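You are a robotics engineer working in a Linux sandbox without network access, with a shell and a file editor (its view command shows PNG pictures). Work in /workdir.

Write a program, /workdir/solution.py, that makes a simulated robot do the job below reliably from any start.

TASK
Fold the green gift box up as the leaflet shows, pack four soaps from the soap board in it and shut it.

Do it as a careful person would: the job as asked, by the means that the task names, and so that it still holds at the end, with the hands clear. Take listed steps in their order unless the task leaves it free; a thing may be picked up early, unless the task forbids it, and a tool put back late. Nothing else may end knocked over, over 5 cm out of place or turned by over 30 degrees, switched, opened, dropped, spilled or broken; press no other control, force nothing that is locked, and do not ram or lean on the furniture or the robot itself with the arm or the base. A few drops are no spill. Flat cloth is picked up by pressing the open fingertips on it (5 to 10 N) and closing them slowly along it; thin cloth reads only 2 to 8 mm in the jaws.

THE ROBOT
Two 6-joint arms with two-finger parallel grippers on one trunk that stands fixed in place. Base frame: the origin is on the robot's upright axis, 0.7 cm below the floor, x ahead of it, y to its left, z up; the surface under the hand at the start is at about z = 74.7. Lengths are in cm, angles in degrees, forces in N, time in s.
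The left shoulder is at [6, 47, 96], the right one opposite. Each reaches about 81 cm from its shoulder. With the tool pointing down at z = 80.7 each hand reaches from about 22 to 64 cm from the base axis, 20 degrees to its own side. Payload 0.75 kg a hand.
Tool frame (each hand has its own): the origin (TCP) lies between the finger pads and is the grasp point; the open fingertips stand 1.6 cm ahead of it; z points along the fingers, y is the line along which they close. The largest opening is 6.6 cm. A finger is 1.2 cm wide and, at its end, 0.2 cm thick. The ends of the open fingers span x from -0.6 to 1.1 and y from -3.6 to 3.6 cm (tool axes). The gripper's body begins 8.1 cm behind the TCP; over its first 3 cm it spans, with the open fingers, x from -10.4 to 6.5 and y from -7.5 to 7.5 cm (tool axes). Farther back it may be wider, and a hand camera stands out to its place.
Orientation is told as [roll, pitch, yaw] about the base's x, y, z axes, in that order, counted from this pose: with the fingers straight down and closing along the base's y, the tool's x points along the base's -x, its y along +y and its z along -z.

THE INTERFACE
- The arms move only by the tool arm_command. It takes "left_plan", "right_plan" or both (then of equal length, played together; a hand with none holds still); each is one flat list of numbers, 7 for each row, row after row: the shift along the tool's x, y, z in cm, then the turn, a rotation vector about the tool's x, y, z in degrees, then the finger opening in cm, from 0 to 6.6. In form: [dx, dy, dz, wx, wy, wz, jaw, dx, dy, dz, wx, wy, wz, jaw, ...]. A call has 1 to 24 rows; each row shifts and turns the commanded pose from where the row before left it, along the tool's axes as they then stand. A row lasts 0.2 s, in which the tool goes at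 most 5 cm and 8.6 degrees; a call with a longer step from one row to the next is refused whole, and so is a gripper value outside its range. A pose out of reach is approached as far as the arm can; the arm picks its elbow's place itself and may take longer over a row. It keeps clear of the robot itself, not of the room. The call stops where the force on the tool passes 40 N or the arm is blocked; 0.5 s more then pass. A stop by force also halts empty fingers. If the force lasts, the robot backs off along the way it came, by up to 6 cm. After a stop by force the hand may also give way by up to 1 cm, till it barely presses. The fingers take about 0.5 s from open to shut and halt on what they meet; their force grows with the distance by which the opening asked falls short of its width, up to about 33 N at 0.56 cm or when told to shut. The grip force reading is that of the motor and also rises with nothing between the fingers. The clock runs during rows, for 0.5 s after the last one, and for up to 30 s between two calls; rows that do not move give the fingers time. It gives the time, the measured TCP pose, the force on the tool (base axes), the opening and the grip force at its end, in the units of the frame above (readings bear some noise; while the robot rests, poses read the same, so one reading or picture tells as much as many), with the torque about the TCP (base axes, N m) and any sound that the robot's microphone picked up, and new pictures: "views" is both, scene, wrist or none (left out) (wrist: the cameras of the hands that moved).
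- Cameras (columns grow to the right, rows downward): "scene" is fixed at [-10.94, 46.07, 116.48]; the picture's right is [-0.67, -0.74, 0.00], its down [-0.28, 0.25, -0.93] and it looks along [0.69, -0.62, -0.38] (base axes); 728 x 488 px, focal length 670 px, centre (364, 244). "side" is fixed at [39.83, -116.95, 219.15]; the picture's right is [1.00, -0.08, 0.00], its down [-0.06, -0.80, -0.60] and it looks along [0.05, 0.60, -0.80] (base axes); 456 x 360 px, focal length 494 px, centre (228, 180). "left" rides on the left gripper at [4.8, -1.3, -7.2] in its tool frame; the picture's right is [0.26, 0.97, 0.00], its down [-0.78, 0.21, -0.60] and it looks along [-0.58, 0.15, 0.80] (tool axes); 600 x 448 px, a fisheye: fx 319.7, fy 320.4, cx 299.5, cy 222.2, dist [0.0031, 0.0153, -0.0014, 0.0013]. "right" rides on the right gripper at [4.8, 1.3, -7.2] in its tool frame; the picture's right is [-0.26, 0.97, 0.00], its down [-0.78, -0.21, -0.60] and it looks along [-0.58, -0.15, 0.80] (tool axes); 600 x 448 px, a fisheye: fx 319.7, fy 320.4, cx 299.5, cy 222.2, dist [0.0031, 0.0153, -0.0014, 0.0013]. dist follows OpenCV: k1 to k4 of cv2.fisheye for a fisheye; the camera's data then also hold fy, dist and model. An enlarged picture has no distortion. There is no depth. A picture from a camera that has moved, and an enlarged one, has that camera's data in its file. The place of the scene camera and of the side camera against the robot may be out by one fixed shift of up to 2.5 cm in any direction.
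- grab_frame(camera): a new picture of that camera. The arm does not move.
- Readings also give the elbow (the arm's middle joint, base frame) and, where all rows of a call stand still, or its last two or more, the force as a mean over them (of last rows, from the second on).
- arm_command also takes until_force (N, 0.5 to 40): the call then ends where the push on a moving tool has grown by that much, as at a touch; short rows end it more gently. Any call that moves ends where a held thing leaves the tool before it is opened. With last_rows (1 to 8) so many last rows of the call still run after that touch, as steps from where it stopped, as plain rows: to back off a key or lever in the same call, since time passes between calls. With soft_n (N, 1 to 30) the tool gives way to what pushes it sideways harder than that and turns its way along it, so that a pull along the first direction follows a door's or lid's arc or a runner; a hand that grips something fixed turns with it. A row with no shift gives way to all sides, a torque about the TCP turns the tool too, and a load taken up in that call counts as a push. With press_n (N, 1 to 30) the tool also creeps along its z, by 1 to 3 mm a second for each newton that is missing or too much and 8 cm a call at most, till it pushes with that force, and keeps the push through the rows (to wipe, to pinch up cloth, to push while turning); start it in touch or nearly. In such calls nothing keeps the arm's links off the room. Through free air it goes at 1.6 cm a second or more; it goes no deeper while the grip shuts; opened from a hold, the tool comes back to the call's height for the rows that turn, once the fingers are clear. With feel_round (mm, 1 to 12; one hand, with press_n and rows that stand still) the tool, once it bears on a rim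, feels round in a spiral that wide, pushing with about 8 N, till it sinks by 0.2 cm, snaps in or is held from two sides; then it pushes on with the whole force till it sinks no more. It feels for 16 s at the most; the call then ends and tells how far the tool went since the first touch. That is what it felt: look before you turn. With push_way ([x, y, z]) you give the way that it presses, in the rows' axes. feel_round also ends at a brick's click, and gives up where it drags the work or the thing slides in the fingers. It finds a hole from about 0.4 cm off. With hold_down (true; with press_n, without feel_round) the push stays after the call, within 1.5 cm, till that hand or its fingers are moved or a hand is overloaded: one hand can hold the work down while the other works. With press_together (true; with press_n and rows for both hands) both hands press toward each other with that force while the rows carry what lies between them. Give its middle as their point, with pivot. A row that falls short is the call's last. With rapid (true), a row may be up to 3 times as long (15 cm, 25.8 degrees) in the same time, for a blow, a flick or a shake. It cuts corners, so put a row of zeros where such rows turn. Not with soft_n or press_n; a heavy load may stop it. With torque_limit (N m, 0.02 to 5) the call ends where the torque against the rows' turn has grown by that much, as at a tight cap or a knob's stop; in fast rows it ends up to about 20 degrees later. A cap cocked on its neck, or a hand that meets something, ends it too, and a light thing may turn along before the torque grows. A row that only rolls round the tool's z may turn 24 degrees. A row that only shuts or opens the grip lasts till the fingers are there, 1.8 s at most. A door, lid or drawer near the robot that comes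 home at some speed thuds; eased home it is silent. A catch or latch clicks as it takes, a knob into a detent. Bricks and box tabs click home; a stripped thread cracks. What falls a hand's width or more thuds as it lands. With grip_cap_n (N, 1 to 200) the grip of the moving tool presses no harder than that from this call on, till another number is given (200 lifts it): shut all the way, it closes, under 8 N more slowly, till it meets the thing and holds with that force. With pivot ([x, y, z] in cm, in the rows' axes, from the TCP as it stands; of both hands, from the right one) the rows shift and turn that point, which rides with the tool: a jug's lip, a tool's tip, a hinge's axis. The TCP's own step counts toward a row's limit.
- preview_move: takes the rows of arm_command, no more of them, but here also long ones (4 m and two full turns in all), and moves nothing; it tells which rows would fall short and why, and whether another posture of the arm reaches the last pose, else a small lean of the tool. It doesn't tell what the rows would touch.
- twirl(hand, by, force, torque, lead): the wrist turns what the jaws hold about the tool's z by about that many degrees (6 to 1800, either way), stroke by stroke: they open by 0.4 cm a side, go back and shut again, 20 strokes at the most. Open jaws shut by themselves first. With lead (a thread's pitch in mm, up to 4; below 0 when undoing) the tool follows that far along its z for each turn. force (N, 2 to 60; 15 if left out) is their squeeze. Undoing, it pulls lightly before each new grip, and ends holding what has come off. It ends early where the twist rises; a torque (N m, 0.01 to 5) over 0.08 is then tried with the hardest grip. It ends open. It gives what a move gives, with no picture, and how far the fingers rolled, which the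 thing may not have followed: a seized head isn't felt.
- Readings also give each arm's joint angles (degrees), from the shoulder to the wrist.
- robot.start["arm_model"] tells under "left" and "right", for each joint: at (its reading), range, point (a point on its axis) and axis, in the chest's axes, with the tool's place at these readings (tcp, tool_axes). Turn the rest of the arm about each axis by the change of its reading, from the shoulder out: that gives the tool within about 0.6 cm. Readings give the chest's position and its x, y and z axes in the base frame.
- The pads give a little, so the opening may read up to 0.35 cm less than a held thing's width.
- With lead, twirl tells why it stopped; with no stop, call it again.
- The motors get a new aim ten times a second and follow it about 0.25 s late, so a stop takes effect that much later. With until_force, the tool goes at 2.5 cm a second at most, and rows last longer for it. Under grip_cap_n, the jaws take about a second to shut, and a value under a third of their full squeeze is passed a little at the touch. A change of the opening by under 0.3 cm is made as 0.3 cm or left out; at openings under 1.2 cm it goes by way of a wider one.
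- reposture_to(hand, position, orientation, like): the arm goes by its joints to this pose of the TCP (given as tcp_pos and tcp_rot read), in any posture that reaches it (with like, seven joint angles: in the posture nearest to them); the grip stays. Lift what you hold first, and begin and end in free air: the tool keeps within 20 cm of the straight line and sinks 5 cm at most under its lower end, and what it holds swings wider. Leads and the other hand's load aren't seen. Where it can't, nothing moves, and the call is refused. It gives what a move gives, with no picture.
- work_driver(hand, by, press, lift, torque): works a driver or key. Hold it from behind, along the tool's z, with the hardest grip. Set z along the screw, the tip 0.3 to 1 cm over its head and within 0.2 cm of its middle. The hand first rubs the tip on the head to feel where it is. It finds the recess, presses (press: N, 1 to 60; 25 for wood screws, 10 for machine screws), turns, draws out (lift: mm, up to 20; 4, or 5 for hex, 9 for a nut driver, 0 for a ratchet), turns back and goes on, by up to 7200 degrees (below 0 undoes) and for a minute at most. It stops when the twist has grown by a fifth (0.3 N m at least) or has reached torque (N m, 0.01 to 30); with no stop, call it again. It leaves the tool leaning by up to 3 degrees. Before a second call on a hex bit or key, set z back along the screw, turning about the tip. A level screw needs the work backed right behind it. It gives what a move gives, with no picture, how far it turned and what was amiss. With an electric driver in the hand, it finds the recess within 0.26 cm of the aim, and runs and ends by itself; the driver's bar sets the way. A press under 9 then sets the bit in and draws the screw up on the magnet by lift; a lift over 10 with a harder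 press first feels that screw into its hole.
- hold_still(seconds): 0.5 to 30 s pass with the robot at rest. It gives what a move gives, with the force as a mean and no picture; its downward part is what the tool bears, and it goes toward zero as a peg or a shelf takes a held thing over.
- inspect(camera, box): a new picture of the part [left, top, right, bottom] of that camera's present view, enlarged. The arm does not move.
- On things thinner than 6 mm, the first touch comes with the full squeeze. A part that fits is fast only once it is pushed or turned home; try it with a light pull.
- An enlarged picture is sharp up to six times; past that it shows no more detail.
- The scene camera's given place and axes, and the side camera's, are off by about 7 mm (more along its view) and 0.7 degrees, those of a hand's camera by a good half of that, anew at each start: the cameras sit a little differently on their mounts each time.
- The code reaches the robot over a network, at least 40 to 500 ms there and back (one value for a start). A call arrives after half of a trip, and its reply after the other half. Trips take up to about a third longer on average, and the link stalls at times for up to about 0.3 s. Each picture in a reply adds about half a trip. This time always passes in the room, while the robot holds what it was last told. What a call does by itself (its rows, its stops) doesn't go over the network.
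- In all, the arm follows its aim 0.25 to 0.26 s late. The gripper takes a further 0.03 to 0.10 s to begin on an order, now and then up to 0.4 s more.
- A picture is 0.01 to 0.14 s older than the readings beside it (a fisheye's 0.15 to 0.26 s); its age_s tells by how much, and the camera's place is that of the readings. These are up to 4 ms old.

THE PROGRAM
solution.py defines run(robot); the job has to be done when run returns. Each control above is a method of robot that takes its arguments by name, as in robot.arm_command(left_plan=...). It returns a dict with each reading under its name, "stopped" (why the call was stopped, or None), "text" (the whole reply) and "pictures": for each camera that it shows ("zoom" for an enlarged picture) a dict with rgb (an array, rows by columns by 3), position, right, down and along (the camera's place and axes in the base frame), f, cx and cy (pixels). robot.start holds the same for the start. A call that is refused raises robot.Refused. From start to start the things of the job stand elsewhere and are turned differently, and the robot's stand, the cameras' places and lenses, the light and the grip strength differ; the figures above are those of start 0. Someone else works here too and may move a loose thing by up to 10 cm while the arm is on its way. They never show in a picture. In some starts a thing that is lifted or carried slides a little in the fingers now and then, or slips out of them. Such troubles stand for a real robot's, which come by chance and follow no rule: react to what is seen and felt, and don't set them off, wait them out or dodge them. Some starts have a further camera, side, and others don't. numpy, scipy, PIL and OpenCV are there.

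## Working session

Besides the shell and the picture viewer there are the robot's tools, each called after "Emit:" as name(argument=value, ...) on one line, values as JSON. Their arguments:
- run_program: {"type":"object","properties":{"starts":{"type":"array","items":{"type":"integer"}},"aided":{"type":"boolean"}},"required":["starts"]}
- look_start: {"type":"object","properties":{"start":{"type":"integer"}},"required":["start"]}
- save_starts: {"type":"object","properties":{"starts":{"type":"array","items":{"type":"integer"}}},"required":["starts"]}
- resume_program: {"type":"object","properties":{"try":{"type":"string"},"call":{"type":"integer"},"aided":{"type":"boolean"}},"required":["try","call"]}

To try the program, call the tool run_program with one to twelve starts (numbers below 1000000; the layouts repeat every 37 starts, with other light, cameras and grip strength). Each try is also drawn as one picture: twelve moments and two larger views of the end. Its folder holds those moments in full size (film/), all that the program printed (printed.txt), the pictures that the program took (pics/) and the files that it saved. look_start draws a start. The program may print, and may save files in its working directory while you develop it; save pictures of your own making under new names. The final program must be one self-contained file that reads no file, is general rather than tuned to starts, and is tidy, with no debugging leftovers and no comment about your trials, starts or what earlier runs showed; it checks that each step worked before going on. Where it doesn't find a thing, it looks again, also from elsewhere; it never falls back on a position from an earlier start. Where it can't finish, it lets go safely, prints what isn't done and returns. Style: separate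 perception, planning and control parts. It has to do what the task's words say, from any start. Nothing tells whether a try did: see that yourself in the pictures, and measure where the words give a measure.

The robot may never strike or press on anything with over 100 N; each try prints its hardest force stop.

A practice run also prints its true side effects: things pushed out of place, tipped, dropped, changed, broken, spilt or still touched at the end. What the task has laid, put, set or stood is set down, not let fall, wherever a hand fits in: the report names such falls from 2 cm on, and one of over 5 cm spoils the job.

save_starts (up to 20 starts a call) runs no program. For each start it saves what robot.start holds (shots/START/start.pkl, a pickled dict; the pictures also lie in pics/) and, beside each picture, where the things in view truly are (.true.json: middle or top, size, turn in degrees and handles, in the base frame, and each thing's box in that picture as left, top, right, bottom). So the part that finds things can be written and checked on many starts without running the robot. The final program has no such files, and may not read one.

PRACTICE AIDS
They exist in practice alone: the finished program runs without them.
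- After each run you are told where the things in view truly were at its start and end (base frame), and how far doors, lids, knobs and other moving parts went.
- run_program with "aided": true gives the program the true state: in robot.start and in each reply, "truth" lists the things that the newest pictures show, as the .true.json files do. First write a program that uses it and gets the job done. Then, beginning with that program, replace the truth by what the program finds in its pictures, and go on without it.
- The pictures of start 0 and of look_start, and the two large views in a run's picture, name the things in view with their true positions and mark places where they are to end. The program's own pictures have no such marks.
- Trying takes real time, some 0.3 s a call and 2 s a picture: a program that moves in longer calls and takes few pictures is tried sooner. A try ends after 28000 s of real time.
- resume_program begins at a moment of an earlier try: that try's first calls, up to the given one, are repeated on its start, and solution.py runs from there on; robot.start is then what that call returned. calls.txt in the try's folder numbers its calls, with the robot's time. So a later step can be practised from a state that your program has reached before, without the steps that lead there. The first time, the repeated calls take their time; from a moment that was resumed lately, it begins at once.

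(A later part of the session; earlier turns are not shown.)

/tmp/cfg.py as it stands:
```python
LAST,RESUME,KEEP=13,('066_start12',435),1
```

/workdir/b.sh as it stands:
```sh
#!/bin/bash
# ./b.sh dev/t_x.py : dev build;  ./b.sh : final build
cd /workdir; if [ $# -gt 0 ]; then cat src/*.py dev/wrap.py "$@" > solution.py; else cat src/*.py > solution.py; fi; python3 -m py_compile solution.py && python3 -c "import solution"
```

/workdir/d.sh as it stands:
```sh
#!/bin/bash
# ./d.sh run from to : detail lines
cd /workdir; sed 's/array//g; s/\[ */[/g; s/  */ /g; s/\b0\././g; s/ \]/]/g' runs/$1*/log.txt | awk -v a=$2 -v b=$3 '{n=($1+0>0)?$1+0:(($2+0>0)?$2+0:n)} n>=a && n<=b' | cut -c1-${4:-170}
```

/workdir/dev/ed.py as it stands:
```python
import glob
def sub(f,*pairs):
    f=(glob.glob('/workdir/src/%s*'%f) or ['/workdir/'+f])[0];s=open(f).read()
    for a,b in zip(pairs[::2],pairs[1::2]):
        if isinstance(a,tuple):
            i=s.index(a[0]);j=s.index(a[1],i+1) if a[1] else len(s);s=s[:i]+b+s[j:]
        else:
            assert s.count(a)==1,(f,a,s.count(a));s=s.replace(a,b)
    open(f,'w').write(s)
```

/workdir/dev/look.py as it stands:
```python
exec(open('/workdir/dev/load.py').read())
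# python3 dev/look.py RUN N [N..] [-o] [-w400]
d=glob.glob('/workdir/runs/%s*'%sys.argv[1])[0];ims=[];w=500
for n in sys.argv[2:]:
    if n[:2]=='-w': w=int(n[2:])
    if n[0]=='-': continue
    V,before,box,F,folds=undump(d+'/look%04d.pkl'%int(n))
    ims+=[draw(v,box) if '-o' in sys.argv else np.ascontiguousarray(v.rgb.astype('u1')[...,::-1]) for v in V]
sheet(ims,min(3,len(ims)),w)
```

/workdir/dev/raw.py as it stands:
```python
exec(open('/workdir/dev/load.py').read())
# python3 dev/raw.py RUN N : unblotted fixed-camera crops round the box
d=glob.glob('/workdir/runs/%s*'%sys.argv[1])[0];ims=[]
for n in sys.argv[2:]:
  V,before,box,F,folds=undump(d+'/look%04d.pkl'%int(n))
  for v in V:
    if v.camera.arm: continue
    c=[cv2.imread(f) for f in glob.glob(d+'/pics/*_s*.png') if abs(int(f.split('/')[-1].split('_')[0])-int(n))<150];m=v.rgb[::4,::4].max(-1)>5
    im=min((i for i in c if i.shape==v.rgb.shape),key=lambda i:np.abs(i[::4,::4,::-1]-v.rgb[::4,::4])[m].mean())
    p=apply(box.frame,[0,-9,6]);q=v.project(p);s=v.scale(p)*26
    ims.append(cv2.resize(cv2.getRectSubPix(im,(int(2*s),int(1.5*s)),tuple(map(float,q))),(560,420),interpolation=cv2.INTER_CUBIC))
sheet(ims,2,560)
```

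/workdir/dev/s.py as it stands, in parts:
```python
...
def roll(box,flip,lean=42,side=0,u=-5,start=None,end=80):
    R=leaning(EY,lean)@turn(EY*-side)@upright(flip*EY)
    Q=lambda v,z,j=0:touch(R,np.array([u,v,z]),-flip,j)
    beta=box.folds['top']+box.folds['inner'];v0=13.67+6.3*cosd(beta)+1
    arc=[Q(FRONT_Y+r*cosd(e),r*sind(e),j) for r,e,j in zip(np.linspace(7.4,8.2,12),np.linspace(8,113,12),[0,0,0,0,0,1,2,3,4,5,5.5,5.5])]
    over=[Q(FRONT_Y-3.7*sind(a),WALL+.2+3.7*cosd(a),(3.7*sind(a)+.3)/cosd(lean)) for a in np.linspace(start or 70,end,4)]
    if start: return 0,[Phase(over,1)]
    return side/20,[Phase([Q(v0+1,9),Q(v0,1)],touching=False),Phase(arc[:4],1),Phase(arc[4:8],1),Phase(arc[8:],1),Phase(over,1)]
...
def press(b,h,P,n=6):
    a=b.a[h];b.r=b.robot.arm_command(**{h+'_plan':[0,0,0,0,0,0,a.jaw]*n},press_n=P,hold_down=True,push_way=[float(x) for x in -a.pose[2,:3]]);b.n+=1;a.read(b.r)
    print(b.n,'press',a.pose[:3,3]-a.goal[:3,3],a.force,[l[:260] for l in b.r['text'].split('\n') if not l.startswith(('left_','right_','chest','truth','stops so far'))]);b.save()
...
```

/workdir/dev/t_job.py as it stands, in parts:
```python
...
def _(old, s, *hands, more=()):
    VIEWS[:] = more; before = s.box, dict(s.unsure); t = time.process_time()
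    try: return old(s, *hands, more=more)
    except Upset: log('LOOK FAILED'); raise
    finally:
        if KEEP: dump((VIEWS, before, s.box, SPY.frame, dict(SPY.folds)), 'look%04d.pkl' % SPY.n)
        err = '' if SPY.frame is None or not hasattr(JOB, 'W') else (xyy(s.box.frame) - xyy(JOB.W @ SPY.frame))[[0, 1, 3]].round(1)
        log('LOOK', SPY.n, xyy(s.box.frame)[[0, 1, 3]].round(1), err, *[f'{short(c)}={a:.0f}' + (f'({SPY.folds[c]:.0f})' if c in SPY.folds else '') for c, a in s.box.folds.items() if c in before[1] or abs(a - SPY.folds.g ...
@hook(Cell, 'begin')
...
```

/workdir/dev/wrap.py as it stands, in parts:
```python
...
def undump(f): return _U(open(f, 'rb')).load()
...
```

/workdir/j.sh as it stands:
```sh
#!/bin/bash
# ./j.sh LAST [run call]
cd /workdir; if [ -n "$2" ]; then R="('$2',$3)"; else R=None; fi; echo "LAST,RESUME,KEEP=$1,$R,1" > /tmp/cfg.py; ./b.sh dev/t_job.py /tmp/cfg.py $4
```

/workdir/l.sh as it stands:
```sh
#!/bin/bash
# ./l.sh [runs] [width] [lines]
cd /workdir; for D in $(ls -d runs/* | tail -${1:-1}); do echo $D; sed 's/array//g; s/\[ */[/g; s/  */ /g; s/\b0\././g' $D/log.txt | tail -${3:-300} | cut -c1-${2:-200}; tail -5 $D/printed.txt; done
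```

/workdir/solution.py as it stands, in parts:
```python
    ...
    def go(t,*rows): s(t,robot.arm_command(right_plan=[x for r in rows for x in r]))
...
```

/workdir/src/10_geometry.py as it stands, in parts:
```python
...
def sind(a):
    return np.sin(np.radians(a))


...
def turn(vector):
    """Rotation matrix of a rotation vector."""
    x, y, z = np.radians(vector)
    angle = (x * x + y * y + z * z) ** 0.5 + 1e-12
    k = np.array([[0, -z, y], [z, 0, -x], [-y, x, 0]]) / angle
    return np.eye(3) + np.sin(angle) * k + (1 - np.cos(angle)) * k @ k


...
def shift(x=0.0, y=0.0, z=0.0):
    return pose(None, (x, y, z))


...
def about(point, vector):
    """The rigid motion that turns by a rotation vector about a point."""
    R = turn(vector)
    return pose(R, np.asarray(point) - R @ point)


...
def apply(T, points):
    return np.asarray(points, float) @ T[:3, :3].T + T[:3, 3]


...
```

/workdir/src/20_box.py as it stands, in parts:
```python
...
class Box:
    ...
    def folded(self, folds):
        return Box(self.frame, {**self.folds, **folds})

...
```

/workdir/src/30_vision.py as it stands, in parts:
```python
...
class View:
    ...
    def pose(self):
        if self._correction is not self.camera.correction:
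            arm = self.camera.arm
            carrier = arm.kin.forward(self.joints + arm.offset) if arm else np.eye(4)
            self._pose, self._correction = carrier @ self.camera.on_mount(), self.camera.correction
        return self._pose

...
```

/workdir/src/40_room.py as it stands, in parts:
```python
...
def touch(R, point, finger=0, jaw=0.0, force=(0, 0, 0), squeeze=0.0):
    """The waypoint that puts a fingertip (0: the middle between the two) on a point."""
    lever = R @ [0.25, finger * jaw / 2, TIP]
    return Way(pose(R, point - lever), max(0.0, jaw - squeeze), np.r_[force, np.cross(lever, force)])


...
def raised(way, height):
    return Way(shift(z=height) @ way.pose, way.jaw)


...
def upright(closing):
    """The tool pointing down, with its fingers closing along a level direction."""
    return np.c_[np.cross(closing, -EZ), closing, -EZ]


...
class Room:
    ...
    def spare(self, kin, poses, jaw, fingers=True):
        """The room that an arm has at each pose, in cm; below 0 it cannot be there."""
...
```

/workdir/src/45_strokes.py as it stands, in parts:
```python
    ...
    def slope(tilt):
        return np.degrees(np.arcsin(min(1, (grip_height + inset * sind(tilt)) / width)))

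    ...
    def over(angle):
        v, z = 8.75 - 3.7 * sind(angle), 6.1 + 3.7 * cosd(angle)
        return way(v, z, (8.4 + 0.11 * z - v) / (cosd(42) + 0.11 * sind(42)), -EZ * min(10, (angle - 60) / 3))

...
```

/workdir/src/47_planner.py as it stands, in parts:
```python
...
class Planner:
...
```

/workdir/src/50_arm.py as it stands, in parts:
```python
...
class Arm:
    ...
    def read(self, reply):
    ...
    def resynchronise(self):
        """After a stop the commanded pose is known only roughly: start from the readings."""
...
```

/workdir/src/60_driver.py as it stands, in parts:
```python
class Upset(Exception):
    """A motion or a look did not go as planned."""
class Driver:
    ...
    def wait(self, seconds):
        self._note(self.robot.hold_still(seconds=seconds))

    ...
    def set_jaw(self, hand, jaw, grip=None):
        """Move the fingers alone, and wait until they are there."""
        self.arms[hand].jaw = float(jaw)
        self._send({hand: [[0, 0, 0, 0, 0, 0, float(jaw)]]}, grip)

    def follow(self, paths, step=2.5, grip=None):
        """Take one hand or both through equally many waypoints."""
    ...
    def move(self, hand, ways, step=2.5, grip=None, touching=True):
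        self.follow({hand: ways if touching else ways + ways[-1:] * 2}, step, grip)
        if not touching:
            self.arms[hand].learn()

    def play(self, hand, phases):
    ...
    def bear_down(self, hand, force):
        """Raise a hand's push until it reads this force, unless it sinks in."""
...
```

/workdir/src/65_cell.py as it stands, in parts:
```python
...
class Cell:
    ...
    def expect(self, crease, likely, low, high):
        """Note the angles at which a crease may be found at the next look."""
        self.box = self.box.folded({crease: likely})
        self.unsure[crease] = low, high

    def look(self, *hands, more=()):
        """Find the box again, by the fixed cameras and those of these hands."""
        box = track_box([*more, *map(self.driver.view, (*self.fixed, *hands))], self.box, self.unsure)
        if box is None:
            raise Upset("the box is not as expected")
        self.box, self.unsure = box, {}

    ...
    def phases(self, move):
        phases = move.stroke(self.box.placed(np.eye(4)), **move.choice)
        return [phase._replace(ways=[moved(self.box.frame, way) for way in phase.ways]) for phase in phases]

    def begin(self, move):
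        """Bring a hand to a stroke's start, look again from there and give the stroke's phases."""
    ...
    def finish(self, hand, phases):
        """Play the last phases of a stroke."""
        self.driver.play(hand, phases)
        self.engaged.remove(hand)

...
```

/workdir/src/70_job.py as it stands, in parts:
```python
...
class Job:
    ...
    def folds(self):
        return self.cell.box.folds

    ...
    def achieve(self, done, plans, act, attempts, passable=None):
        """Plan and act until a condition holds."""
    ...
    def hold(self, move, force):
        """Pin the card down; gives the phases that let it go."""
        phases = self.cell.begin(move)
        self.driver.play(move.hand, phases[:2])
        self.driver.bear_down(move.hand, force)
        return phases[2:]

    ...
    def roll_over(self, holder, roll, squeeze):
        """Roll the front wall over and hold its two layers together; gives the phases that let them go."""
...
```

```bash
cd /workdir && cat > dev/t_x.py <<'E'
def restore(robot, home):
    global SPY, JOB, STEP, HOME, VIEWS
    SPY = Spy(robot); VIEWS = []
    d = '/workdir/runs/' + RESUME[0]; JOB, STEP, HOME = undump(d + '/st%04d.pkl' % RESUME[1]); HOME = HOME or d; SPY.n = home
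    c = JOB.cell; c.room = undump(HOME + '/cell.pkl')[0].room; c.planner = Planner(c.room, {h: a.kin for h, a in c.arms.items()})
    for a in c.arms.values(): a.read(robot.start); a.resynchronise(); a.jaw = min(a.gap, 6.6)
    return c
E
cat dev/t_x.py - > /tmp/x.py <<'E'
def run(robot):
    c = restore(robot, 694); a = c.arms['right']; d = c.driver
    P = shift(z=-.3) @ a.pose; tip = apply(P, [.25, -3.3, TIP])
    def W(t, l=0, h=0): return Way(shift(z=h + .6*abs(sind(l))) @ about(tip, EX * l) @ about(tip, EY * (t - 44)) @ P, 6.6)
    for t, l in ((20,0),(0,0),(20,20),(20,-20),(56,0)):
        log('try', t, l); d.move('right', [W(t, l)] * 2, 1); d.move('right', [W(t, l, 2.5)] * 2, 1); d.move('right', [W(t, l)] * 2, 1)
E
./j.sh 13 069_start12 683 /tmp/x.py
```

```text
(no output)
```

Emit:
resume_program(try="069_start12", call=694, aided=true)

```text
start 12: the program ran to its end; ended at 1272 s after 15 calls; force stops 0; side effects: none; picture: runs/071_start12/film.png
truly, at the start (base frame, cm): green gift box middle [42.4, -22.9, 74.9], turned -178.0 degrees; soap middle [56.6, 24.9, 76.6], turned 139.0 degrees; green gift box inside top [42.4, -23.1, 75.1], turned -178.0 degrees; soap middle [52.0, 18.8, 76.6], turned 134.0 degrees; soap middle [46.2, 13.8, 76.6], turned 138.0 degrees; soap middle [41.7, 7.7, 76.6], turned 135.0 degrees; green gift box right front ear middle [29.7, -12.5, 74.9], turned to -0.0 degrees (shut 90.0, open 0.0); green gift box front wall middle [42.1, -12.0, 74.9], turned to -0.0 degrees (shut 90.0, open 0.0); green gift box right side middle [30.0, -23.2, 74.9], turned to 0.0 degrees (shut 90.0, open 0.0); green gift box wall top middle [42.0, -8.9, 74.9], turned to -0.0 degrees (shut 90.0, open 0.0); green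 gift box inner wall middle [41.9, -5.8, 74.9], turned to -0.0 degrees (shut 90.0, open 0.0); green gift box right back ear middle [30.3, -34.0, 74.9], turned to 0.0 degrees (shut 90.0, open 0.0); green gift box left front ear middle [54.5, -11.8, 74.9], turned to -0.0 degrees (shut 90.0, open 0.0); green gift box back wall middle [42.7, -33.8, 74.9], turned to -0.0 degrees (shut 90.0, open 0.0); green gift box left side middle [54.8, -22.6, 74.9], turned to 0.0 degrees (shut 90.0, open 0.0); green gift box left back ear middle [55.1, -33.3, 74.9], turned to 0.0 degrees (shut 90.0, open 0.0)
truly, at the end (base frame, cm): green gift box middle [42.1, -35.4, 74.9], turned -178.0 degrees; soap middle [56.6, 24.9, 76.6], turned 139.0 degrees; green gift box inside top [42.1, -35.6, 75.1], turned -178.0 degrees; soap middle [52.0, 18.8, 76.6], turned 134.0 degrees; soap middle [46.2, 13.8, 76.6], turned 138.0 degrees; soap middle [41.7, 7.7, 76.6], turned 135.0 degrees; green gift box right lid wing middle [32.0, -57.5, 76.1], turned to 32.8 degrees (shut 90.0, open 0.0); green gift box lid middle [43.0, -56.7, 74.9], turned to 0.0 degrees (shut 90.0, open 0.0); green gift box lid flap middle [43.3, -65.3, 77.0], turned to 66.1 degrees (shut 90.0, open 0.0); green gift box right back ear middle [35.6, -43.7, 77.7], turned to 86.8 degrees (shut 90.0, open 0.0); green gift box back wall middle [42.5, -46.3, 74.9], turned to -0.0 degrees (shut 90.0, open 0.0); green gift box left lid wing middle [52.0, -56.7, 77.0], turned to 94.2 degrees (shut 90.0, open 0.0); green gift box left back ear middle [49.2, -43.3, 77.7], turned to 82.7 degrees (shut 90.0, open 0.0); green gift box right side middle [32.3, -35.8, 77.7], turned to 88.7 degrees (shut 90.0, open 0.0); green gift box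 left side middle [51.8, -35.0, 77.7], turned to 88.8 degrees (shut 90.0, open 0.0); green gift box right front ear middle [34.9, -27.8, 77.7], turned to 89.6 degrees (shut 90.0, open 0.0)
truly, parts that move: green gift box right front ear turns from 90 (shut) to 0 (open) degrees: -0 at the start, -0 to 89.6 on the way, 89.6 at the end; green gift box front wall turns from 90 (shut) to 0 (open) degrees: -0 at the start, -0 to -0 on the way, -0 at the end; green gift box right side turns from 90 (shut) to 0 (open) degrees: 0 at the start, 0 to 88.7 on the way, 88.7 at the end; green gift box wall top turns from 90 (shut) to 0 (open) degrees: -0 at the start, -0 to -0 on the way, -0 at the end; green gift box inner wall turns from 90 (shut) to 0 (open) degrees: -0 at the start, -0 to -0 on the way, -0 at the end; green gift box right back ear turns from 90 (shut) to 0 (open) degrees: 0 at the start, 0 to 86.8 on the way, 86.8 at the end; green gift box left front ear turns from 90 (shut) to 0 (open) degrees: -0 at the start, -0 to -0 on the way, -0 at the end; green gift box back wall turns from 90 (shut) to 0 (open) degrees: -0 at the start, -1.8 to 0.1 on the way, -0 at the end
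```

```bash
cd /workdir && ./l.sh 1 130 30
```

```text
runs/071_start12
try 20 0
 695 r at [-11. -22.7 1.8] e [.1 -.1 .7] F [6 -2 -4] gap 6.6 /6.6 .2 s-=89 s+=89 w-=33 w+=94 fl=66 e--=87 e-+=90 e+-=83 B=[41.7 -3
 696 r at [-11. -22.8 4.4] e [.1 -.2 .7] F [-1 0 -6] gap 6.6 /6.6 .0 ba=-2 li=-4 B=[42.2 -35.8 . ] tilt=30
 697 r at [-11. -22.7 1.9] e [.1 -.1 .8] F [3 0 4] gap 6.6 /6.6 .1 ba=0 li=0 B=[41.5 -35.7 1. ] tilt=33
try 0 0
 698 r at [-11.2 -22.8 1. ] e [.1 -.2 .9] F [5 -3 -4] gap 6.6 /6.6 .0 B=[42.1 -35.4 2.4] tilt=0
 699 r at [-11.2 -22.8 3.4] e [.1 -.2 .8] F [0 0 -6] gap 6.6 /6.6 .0 
 700 r at [-11.3 -22.8 .8] e [. -.2 .8] F [2 0 3] gap 6.6 /6.6 .1 
try 20 20
 701 r at [-11. -23.2 2. ] e [. -.2 .7] F [-5 4 1] gap 6.6 /6.6 .1 
 702 r at [-11.1 -23.2 4.4] e [. -.2 .6] F [-2 1 -5] gap 6.6 /6.6 .1 
 703 r at [-10.8 -23.4 2.1] e [.3 -.4 .8] F [2 -1 3] gap 6.6 /6.6 .0 
try 20 -20
 704 r at [-10.9 -22.4 2.1] e [.1 -.2 .7] F [2 -1 2] gap 6.6 /6.6 .1 
 705 r at [-11.2 -22.2 4.5] e [-.1 . .6] F [0 0 -5] gap 6.6 /6.6 .1 
 706 r at [-11. -22.2 2. ] e [.1 -. .7] F [0 0 4] gap 6.6 /6.6 .0 
try 56 0
 707 r at [-9.7 -22.7 3.4] e [.1 -.1 .7] F [-7 3 2] gap 6.6 /6.6 .0 
 708 r at [-9.9 -22.7 5.7] e [-. -.1 .4] F [7 -1 -4] gap 6.6 /6.6 .0 
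 709 r at [-9.6 -22.7 3.4] e [.2 -.1 .6] F [-4 1 2] gap 6.6 /6.6 .1 
```

```bash
cd /workdir
cat > /tmp/e.py <<'E'
import sys; sys.path.insert(0,'/workdir/dev')
from ed import sub
sub('50','''        self.commanded = self.commanded @ pose(turn(spin), move)
''','''        self.commanded = self.commanded @ pose(turn(spin), move)
        self.trail.append((self.commanded, self.aim, self.heading, self.jaw, self.wrench))
''','''        self.anchor = self.commanded[:3, 3].copy()
        self.state = np.r_''','''        self.anchor = self.commanded[:3, 3].copy()
        self.trail = deque(maxlen=MOST_ROWS)
        self.state = np.r_''',
'''    def resynchronise''','''    def fall_short(self, dropped):
        """Note that a row fell a little short and that so many after it were dropped."""
        self.commanded, self.aim, self.heading, self.jaw, self.wrench = self.trail[-1 - dropped]
        self.spread[:6, :6] += np.eye(6)

    def resynchronise''')
sub('10','import namedtuple','import deque, namedtuple')
sub('60',('        stop = re.search','    def set_jaw'),'''        text, count = reply["text"], max(map(len, rows.values()))
        last = re.search(r"stopped in row (\\d+)|row (\\d+): the arm would meet", text)
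        played = min(count, int(last[1] or last[2])) if last else count
        for hand, arm in self.arms.items():
            if reply["stopped"]:
                arm.resynchronise()
            elif "out of reach" in text and hand in rows:
                arm.fall_short(count - played)
        shortfall = max(map(float, re.findall(r"short by ([\\d.]+) cm", text)), default=0)
        if shortfall > 1.5 or reply["stopped"] and "left the tool" not in text:
            raise Upset("the arm was stopped")
        if reply["stopped"] and self.carrying:
            raise Upset("the soap has slipped out")
        if reply["stopped"] and holds:
            self.follow(holds)
        return played

''','''        self.clicks = 0
''','''        self.clicks, self.carrying = 0, False
''')
sub('40','''    def spare(self, kin, poses, jaw, fingers=True):
        """The room that an arm has at each pose, in cm; below 0 it cannot be there."""''','''    def spare(self, kin, poses, jaw, fingers=True, push=0.0):
        """The room that an arm has at each pose, in cm; below 0 it cannot be there.

        A push is made by aiming deeper, and that aim has to be clear of the trunk as well.
        """''',
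'''        room[reached] = np.min([room[reached], footing''','''        trunk = np.maximum(housing[..., 0] - TRUNK_X - 0.05 * push, housing[..., 2] - TRUNK_Z - 0.3 * push)
        room[reached] = np.minimum(room[reached], trunk.min(-1) if push else 9)
        room[reached] = np.min([room[reached], footing''',
'(x < 18.3) & (z > table + 2.5) & (z < 84.3)','(x < TRUNK_X) & (z > table + 2.5) & (z < TRUNK_Z)',
'WIDE, TIP = 6.6, 1.6\n','WIDE, TIP = 6.6, 1.6\nTRUNK_X, TRUNK_Z = 18.3, 84.3\n')
sub('47','''        return keys + [min(ways, key=lambda way: way.pose[2, 3])]''','''        return keys + [min(ways, key=lambda way: way.pose[2, 3] + way.wrench[2] / 100)]''',
'''                value[alive] = np.minimum(value[alive], room.spare(kin, frames[alive] @ key.pose, key.jaw, self.fingers))
''','''                spare = room.spare(kin, frames[alive] @ key.pose, key.jaw, self.fingers, max(0, -key.wrench[2]))
                value[alive] = np.minimum(value[alive], spare)
''')
sub('45',('    start, end, force, cap','    level ='),'''    start, force, cap = (-2.4, 20, 13) if angle < 5 else (-1, 16 if angle < 25 else 12, 9)
''','''    if angle > 40:
        start = 1
''','''    end = max([8] + [tilt for tilt in range(45) if tilt + slope(tilt) <= top])
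    if angle > 40:
        start = 1
''','if top and slope(end) > 48:','if top > 135 and slope(end) > 48:',
('    free = way(end, height=0.4)','def swing_ear'),'''    return phases + [Phase([way(end, phases[-1].ways[-1].jaw, push=1), way(end, push=1)], 0.25),
                     Phase([way(t, push=3) for t in np.linspace(end, 8, 5)], 1),
                     Phase([way(8, height=1), way(5, height=8)], touching=False)]


''',
'''    pushes the face, and this one goes on to the angle top and stays there for a while.
''','''    pushes the face, and this one goes on to the angle top and stays there for a while.
    The hand turns upright before it leaves, which frees a fingertip that has dug in.
''',
'''    end = Way(*over(130)[:2])''','''    end = Way(*over(115)[:2])''',
'(60, 70, 80, 90, 100, 110, 120, 130, 130)','(60, 70, 80, 90, 100, 110, 120, 120)',
'''    near, loose = way(120, 0, 1.2), way(180, 0)._replace(jaw=5)''','''    near, loose = way(110, 0, 1.2), way(180, 0)._replace(jaw=5)''',
'''[near, way(130), way(140), way(148), way(148)]''','''[near, way(115, 6, 0.3), way(125, 12), way(125, 12)]''',
'''(156, 164, 172, 180, 180)''','''(132, 140, 148, 156, 164, 172, 180, 180)''',
'''    """Stand before the front wall as a stop, then bend the flap in and lead it behind the inner wall."""''','''    """Bend the flap of the half-shut lid in and lead it behind the inner wall."""''',
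'''    return [Phase([way(13, 9), way(9.8, 4)], touching=False),
            Phase([way(8.9, 4)], 0.5),
            Phase([way(13, 6), way(14, 13), on_flap''','''    return [Phase([way(15, 14), on_flap''',
'def dragging','''def grasp(soap, flip, lean):
    """Take a soap across its middle. Played backwards, this sets it down."""
    R = turn(EY * lean) @ upright(flip * EY)
    held, wide = (touch(R, EZ * (0.6 + 0.6 * abs(sind(lean))), 0, jaw) for jaw in (0, soap.size[1] + 1.6))
    return [Phase([raised(wide, CARRY), raised(wide, 2.5)], touching=False),
            Phase([wide], 1),
            Phase([held], grip=12),
            Phase([raised(held, CARRY)], 1.5)]


def dragging''',
'def ahead(','CARRY = 7.5\n\n\ndef ahead(')
sub('48','''ROLLED = {"front": 90, "top": 20, "inner": 100}''','''ROLLED = {"front": 90, "top": 20, "inner": 95}''')
sub('70','"inner", None, 26, 20','"inner", 72, 24, 18','"flap", None, 48, 35','"flap", 114, 48, 35',
('    def roll_over','    def fold_back'),'''    def roll_over(self, holder, roll, squeeze, press):
        """Roll the front wall over, and close its two layers with a push on its ridge; gives the phases that let go."""
        cell, driver = self.cell, self.driver
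        release = self.hold(holder, 20)
        rolling = cell.begin(roll)
        driver.play(roll.hand, rolling[:3])
        cell.box = cell.box.folded(ROLLED)
        cell.finish(holder.hand, release)
        squeezing = cell.begin(squeeze)
        driver.play(squeeze.hand, squeezing[:2])
        cell.finish(roll.hand, rolling[3:])
        release = self.hold(press, 22)
        driver.play(squeeze.hand, squeezing[2:3])
        cell.box = cell.box.folded(LOCKED)
        return release, squeezing[3:]

    def lock_front(self):
        def act(holder, roll, squeeze, press):
            clicks = self.driver.clicks
            try:
                release, loosen = self.roll_over(holder, roll, squeeze, press)
                for force in (26, 30, 32, 32):
                    self.driver.bear_down(press.hand, force)
                    self.driver.set_jaw(squeeze.hand, 0.7)
                    self.driver.wait(4)
                    self.driver.set_jaw(squeeze.hand, 1.5)
                    if self.driver.clicks >= clicks + 2:
                        break
                self.cell.finish(press.hand, release)
                self.cell.finish(squeeze.hand, loosen)
            finally:
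                for crease, angle in SPRUNG.items():
                    if self.driver.clicks < clicks + 2:
                        self.cell.expect(crease, angle, 0, 96)
            self.cell.look(*HANDS)

        self.achieve(lambda: self.folds["front"] > 83 and self.folds["top"] + self.folds["inner"] > 160, front_plans, act, 4)

''')
E
python3 /tmp/e.py && sed -i 's/if c in before\[1\] or abs(a - SPY.folds.get(c, a)) > 3.5/if c in before[1] or abs(a - SPY.folds.get(c, a)) > 6 and c not in LOCKED/' dev/t_job.py && cat > h.sh <<'E'
#!/bin/bash
# ./h.sh run from to [width] [lines]: high-level lines only
cd /workdir; ./d.sh $1 $2 $3 400 | grep -v '^ [0-9]' | grep -v PREPARE | sed "s/'//g; s/[a-z]*: //g; s/, /,/g; s/ [0-9]*s$//" | awk '!(/^LOOK [0-9]/ && !/=/)' | cut -c1-${4:-110} | head -${5:-50}
E
chmod +x h.sh; ./j.sh 9 066_start12 435
```

```text
(no output)
```

Emit:
resume_program(try="066_start12", call=435, aided=true)

```text
start 12: the program crashed; ended at 800 s after 0 calls; force stops 0; side effects: none; picture: runs/072_start12/film.png
truly, at the start (base frame, cm): green gift box middle [42.4, -22.9, 74.9], turned -178.0 degrees; soap middle [56.6, 24.9, 76.6], turned 139.0 degrees; green gift box inside top [42.4, -23.1, 75.1], turned -178.0 degrees; soap middle [52.0, 18.8, 76.6], turned 134.0 degrees; soap middle [46.2, 13.8, 76.6], turned 138.0 degrees; soap middle [41.7, 7.7, 76.6], turned 135.0 degrees; green gift box right front ear middle [29.7, -12.5, 74.9], turned to -0.0 degrees (shut 90.0, open 0.0); green gift box front wall middle [42.1, -12.0, 74.9], turned to -0.0 degrees (shut 90.0, open 0.0); green gift box right side middle [30.0, -23.2, 74.9], turned to 0.0 degrees (shut 90.0, open 0.0); green gift box wall top middle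 [42.0, -8.9, 74.9], turned to -0.0 degrees (shut 90.0, open 0.0); green gift box inner wall middle [41.9, -5.8, 74.9], turned to -0.0 degrees (shut 90.0, open 0.0); green gift box right back ear middle [30.3, -34.0, 74.9], turned to 0.0 degrees (shut 90.0, open 0.0); green gift box left front ear middle [54.5, -11.8, 74.9], turned to -0.0 degrees (shut 90.0, open 0.0); green gift box back wall middle [42.7, -33.8, 74.9], turned to -0.0 degrees (shut 90.0, open 0.0); green gift box left side middle [54.8, -22.6, 74.9], turned to 0.0 degrees (shut 90.0, open 0.0); green gift box left back ear middle [55.1, -33.3, 74.9], turned to 0.0 degrees (shut 90.0, open 0.0)
truly, at the end (base frame, cm): green gift box middle [37.6, -24.1, 74.9], turned -176.0 degrees; soap middle [56.6, 24.9, 76.6], turned 139.0 degrees; green gift box inside top [37.6, -24.2, 75.1], turned -176.0 degrees; soap middle [52.0, 18.8, 76.6], turned 134.0 degrees; soap middle [46.2, 13.8, 76.6], turned 138.0 degrees; soap middle [41.7, 7.7, 76.6], turned 135.0 degrees; green gift box inner wall middle [36.4, -7.4, 76.2], turned to 23.1 degrees (shut 90.0, open 0.0); green gift box wall top middle [36.6, -10.1, 74.9], turned to 3.9 degrees (shut 90.0, open 0.0); green gift box front wall middle [36.8, -13.2, 74.9], turned to -0.1 degrees (shut 90.0, open 0.0); green gift box left front ear middle [44.0, -15.5, 77.9], turned to 84.5 degrees (shut 90.0, open 0.0); green gift box right front ear middle [29.6, -16.6, 78.2], turned to 84.4 degrees (shut 90.0, open 0.0); green gift box left side middle [47.5, -23.3, 77.7], turned to 84.3 degrees (shut 90.0, open 0.0); green gift box right side middle [27.4, -24.9, 77.6], turned to 77.3 degrees (shut 90.0, open 0.0); green gift box left back ear middle [45.2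, -31.5, 77.9], turned to 86.4 degrees (shut 90.0, open 0.0); green gift box right back ear middle [30.9, -32.5, 78.2], turned to 87.8 degrees (shut 90.0, open 0.0); soap board middle [49.1, 16.3, 75.2], turned 137.0 degrees
truly, parts that move: green gift box right front ear turns from 90 (shut) to 0 (open) degrees: -0 at the start, -0 to 84.4 on the way, 84.4 at the end; green gift box front wall turns from 90 (shut) to 0 (open) degrees: -0 at the start, -0.1 to -0 on the way, -0.1 at the end; green gift box right side turns from 90 (shut) to 0 (open) degrees: 0 at the start, 0 to 77.3 on the way, 77.3 at the end; green gift box wall top turns from 90 (shut) to 0 (open) degrees: -0 at the start, -0 to 3.9 on the way, 3.9 at the end; green gift box inner wall turns from 90 (shut) to 0 (open) degrees: -0 at the start, -0 to 23.1 on the way, 23.1 at the end; green gift box right back ear turns from 90 (shut) to 0 (open) degrees: 0 at the start, 0 to 87.8 on the way, 87.8 at the end; green gift box left front ear turns from 90 (shut) to 0 (open) degrees: -0 at the start, -0 to 84.5 on the way, 84.5 at the end; green gift box back wall turns from 90 (shut) to 0 (open) degrees: -0 at the start, -0 to -0 on the way, -0 at the end
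Traceback (most recent call last):
  File "solution.py", line 2074, in run
    JOB.cell.let_go()
    ~~~~~~~~~~~~~~~^^
  File "solution.py", line 1744, in let_go
    self.park(hand)
    ~~~~~~~~~^^^^^^
  File "solution.py", line 1722, in park
    self.travel(hand, overhead(hand))
    ~~~~~~~~~~~^^^^^^^^^^^^^^^^^^^^^^
  File "solution.py", line 1718, in travel
    self.driver.move(hand, self.route(hand, goal), 4, touching=False)
    ~~~~~~~~~~~~~~~~^^^^^^^^^^^^^^^^^^^^^^^^^^^^^^^^^^^^^^^^^^^^^^^^^
  File "solution.py", line 1599, in move
    self.follow({hand: ways if touching else ways + ways[-1:] * 2}, step, grip)
    ~~~~~~~~~~~^^^^^^^^^^^^^^^^^^^^^^^^^^^^^^^^^^^^^^^^^^^^^^^^^^^^^^^^^^^^^^^^
  File "solution.py", line 1595, in follow
    rows = {hand: [self.arms[hand].row(ways[k]) for ways in samples[:MOST_ROWS]] for k, hand in enumerate(paths)}
                   ~~~~~~~~~~~~~~~~~~~^^^^^^^^^
  File "solution.py", line 1497, in row
    self.trail.append((self.commanded, self.aim, self.heading, self.jaw, self.wrench))
    ^^^^^^^^^^
AttributeError: 'Arm' object has no attribute 'trail'
```

```bash
cd /workdir && ./d.sh 072 447 490 130 | head -45
```

```text
(no output)
```

```bash
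cd /workdir && cat dev/e.py | cut -c1-240; sed 's/array//g; s/\[ */[/g; s/  */ /g' runs/061_start4/log.txt | cut -c1-150 | head -24;  sed 's/array//g; s/\[ */[/g; s/  */ /g' runs/060_start4/log.txt | cut -c1-150 | head -20
```

```text
def run(robot):
    b=Bot(robot).load('060_start4',437);b.quiet=1;b.verb=1;b.least=-60;box=tbox(b);a=b.a['left']
    S=lambda st,**k:do(b,'right',shut,spin=0,states=[st],box=box,views=None,direct=True,**k)
    C=lambda st,**k:do(b,'right',corner,flip=1,states=[st],box=box,views=None,direct=True,**k)
    T=lambda st,**k:do(b,'left',steer,spin=0,states=[st],box=box,views=None,direct=True,**k)

    box=tbox(b);hl=box.folds['lid'];fl=box.folds['flap']
    T([(hl,fl),(hl,fl)],first=True,r=3.2)
    for i in range(4):
        T([(62,104)]*2,r=3.2,F=5+3*i);box=tbox(b)
        if box.folds['flap']>101: break
    b.zoom(b.B()[:3,3]+[0,0,5],16)
    for h,r in ((70,3),(75,2.2),(80,1.4)): T([(h,104)]*2,r=r,F=5+3*i);C([(89,h-6)]*2)
    b.go(left=[(a.goal,0),(shift(0,4,2)@a.goal,0),(shift(0,12,8)@a.goal,0)],tag='away');box=tbox(b)
    C([(90,90)]*2)
    do(b,'left',pin,p=[(0,5.5,5.5)],lean=[30],head=[90],spin=[0,180],P=15,views=None)
    up(b,'right',10,tag='off');up(b,'left',10,tag='off');b.r=robot.hold_still(seconds=20);b.n+=1;print(tr(b.r));b.zoom(b.B()[:3,3]+[0,0,5],18)
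PICK steer 4.0 0 [(61.8, 69.9), (61.8, 69.9)] True 3.2
439 steer1 l e [-0. 0.1 0. ] F [-5 6 3] gap 0.0 17.0 box[41.7, -9.3, 74.9] 0.0 t0 bw=90 fw=89 iw=92 l_=61 lbe=90 lf=69 llw=96 rbe=90 rlw=23 rs=89 wt=8
PICK steer 4.0 0 [(62, 104), (62, 104)] 3.2 5
440 steer0 l e [-0.4 -0.1 0.1] F [-6 9 3] gap 0.0 17.6 l_=62 lbe=89 lf=103 rbe=89
PICK steer 4.0 0 [(70, 104), (70, 104)] 3 5
442 steer0 l e [-0.4 -0.7 0.4] F [0 1 2] gap 0.0 17.7 lf=109
PICK corner 4.0 1 [(89, 64), (89, 64)]
443 corner0 r e [-0.6 -0.1 -0.9] F [0 -4 8] gap 5.42 2.2 l_=70 lbe=90 lf=113 ls=89 rbe=90
PICK steer 4.0 0 [(75, 104), (75, 104)] 2.2 5
444 steer0 l e [-0.4 -0.6 0.4] F [1 3 3] gap 0.0 17.3 lf=111
PICK corner 4.0 1 [(89, 69), (89, 69)]
445 corner0 r e [-0.6 -0.2 -0.9] F [-3 -7 13] gap 5.42 2.0 l_=73 lf=114
PICK steer 4.0 0 [(80, 104), (80, 104)] 1.4 5
446 steer0 l e [-0.4 -0.6 0.4] F [-1 3 2] gap 0.0 17.0 l_=74 lf=113
PICK corner 4.0 1 [(89, 74), (89, 74)]
447 corner0 r e [-0.6 -0.2 -0.6] F [-4 -6 13] gap 5.15 2.0 l_=77
448 away l e [0.1 -0.1 -0.1] F [7 -5 -2] gap 0.0 17.3 box[41.7, -9.3, 74.9] -1.0 t0 l_=78 lf=97 rlw=3
PICK corner 4.0 1 [(90, 90), (90, 90)]
449 corner0 r e [-0.5 -0.4 -0.2] F [-8 -8 14] gap 4.83 0.3 box[41.7, -9.3, 74.9] 0.0 t0 l_=89 lf=90 rlw=-17
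PICK pin 3.7 (0, 5.5, 5.5) 30 90 0 15
452 pin1 l e [-0.1 0.2 0.1] F [7 -7 16] gap 0.0 17.4 box[41.8, -9.2, 74.9] 0.0 t0
453 off r e [-0. -0.1 -0.3] F [0 0 -4] gap 4.83 0.1 lbe=89 rlw=-18
454 off l e [-0.1 0.1 -0.7] F [0 1 -4] gap 0.0 17.4 box[41.7, -9.1, 74.9] 0.0 t0 bw=86 l_=82 lf=93 rbe=89 rlw=-3

PICK corner -9.2 1 [(43.9, 23.9), (70, 28), (89, 30), (89, 45), (89, 60), (89, 60)] True
434 corner1 r e [-0.5 0.1 -0.6] F [-2 -4 6] gap 5.4 0.7 box[41.7, -9.6, 74.9] 0.0 t0 bw=90 fw=90 iw=92 l_=61 lbe=90 lf=70 llw=96 rbe=90 rlw=24 rs=89 w
436 away l e [0.1 0.2 -2.6] F [6 -4 -3] gap 0.0 17.5 box[41.7, -9.3, 74.9] 0.0 t0 lf=69 ls=89 rlw=23
437 l l e [-0.4 0.4 -0.3] F [-1 2 -5] gap 0.0 17.2 
PICK corner 4.0 1 [(89, 64), (89, 64)]
438 corner0 r e [-0.6 -0.1 -0.9] F [-3 -4 5] gap 5.4 0.8 l_=70 rlw=13
PICK steer 4.0 0 [(70.3, 69.9), (70.3, 69.9)] True 3.2
440 steer1 l e [-0.2 0.1 0. ] F [-6 5 2] gap 0.0 17.4 fw=89
PICK steer 4.0 0 [(64, 104), (64, 104)] 3.2 5
441 steer0 l e [-0.1 0.1 0.1] F [-7 12 2] gap 0.0 17.1 box[41.6, -9.5, 74.9] 0.0 t0 l_=72 lbe=89 lf=88 rbe=89
PICK steer 4.0 0 [(64, 104), (64, 104)] 3.2 8
442 steer0 l e [0.1 0.1 0.3] F [-7 16 4] gap 0.0 17.3 bw=89
PICK steer 4.0 0 [(64, 104), (64, 104)] 3.2 11
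443 steer0 l e [0. -0. 0.4] F [-4 18 6] gap 0.0 17.3 l_=73 lf=86
PICK steer 4.0 0 [(64, 104), (64, 104)] 3.2 14
444 steer0 l e [-0. -0.1 0.4] F [-3 20 8] gap 0.0 17.3 bw=88 l_=74 lf=85
PICK steer 4.0 0 [(70, 104), (70, 104)] 3 14
446 steer0 l e [0. -0.6 1.7] F [0 18 14] gap 0.0 17.4 box[41.8, -9.6, 74.9] 0.0 t0 bw=86 l_=76 lf=82
PICK corner 4.0 1 [(89, 70), (89, 70)]
447 corner0 r e [-0.4 -0.6 -0.7] F [-5 -11 15] gap 5.4 1.4 box[41.8, -9.7, 74.9] 0.0 t0
```

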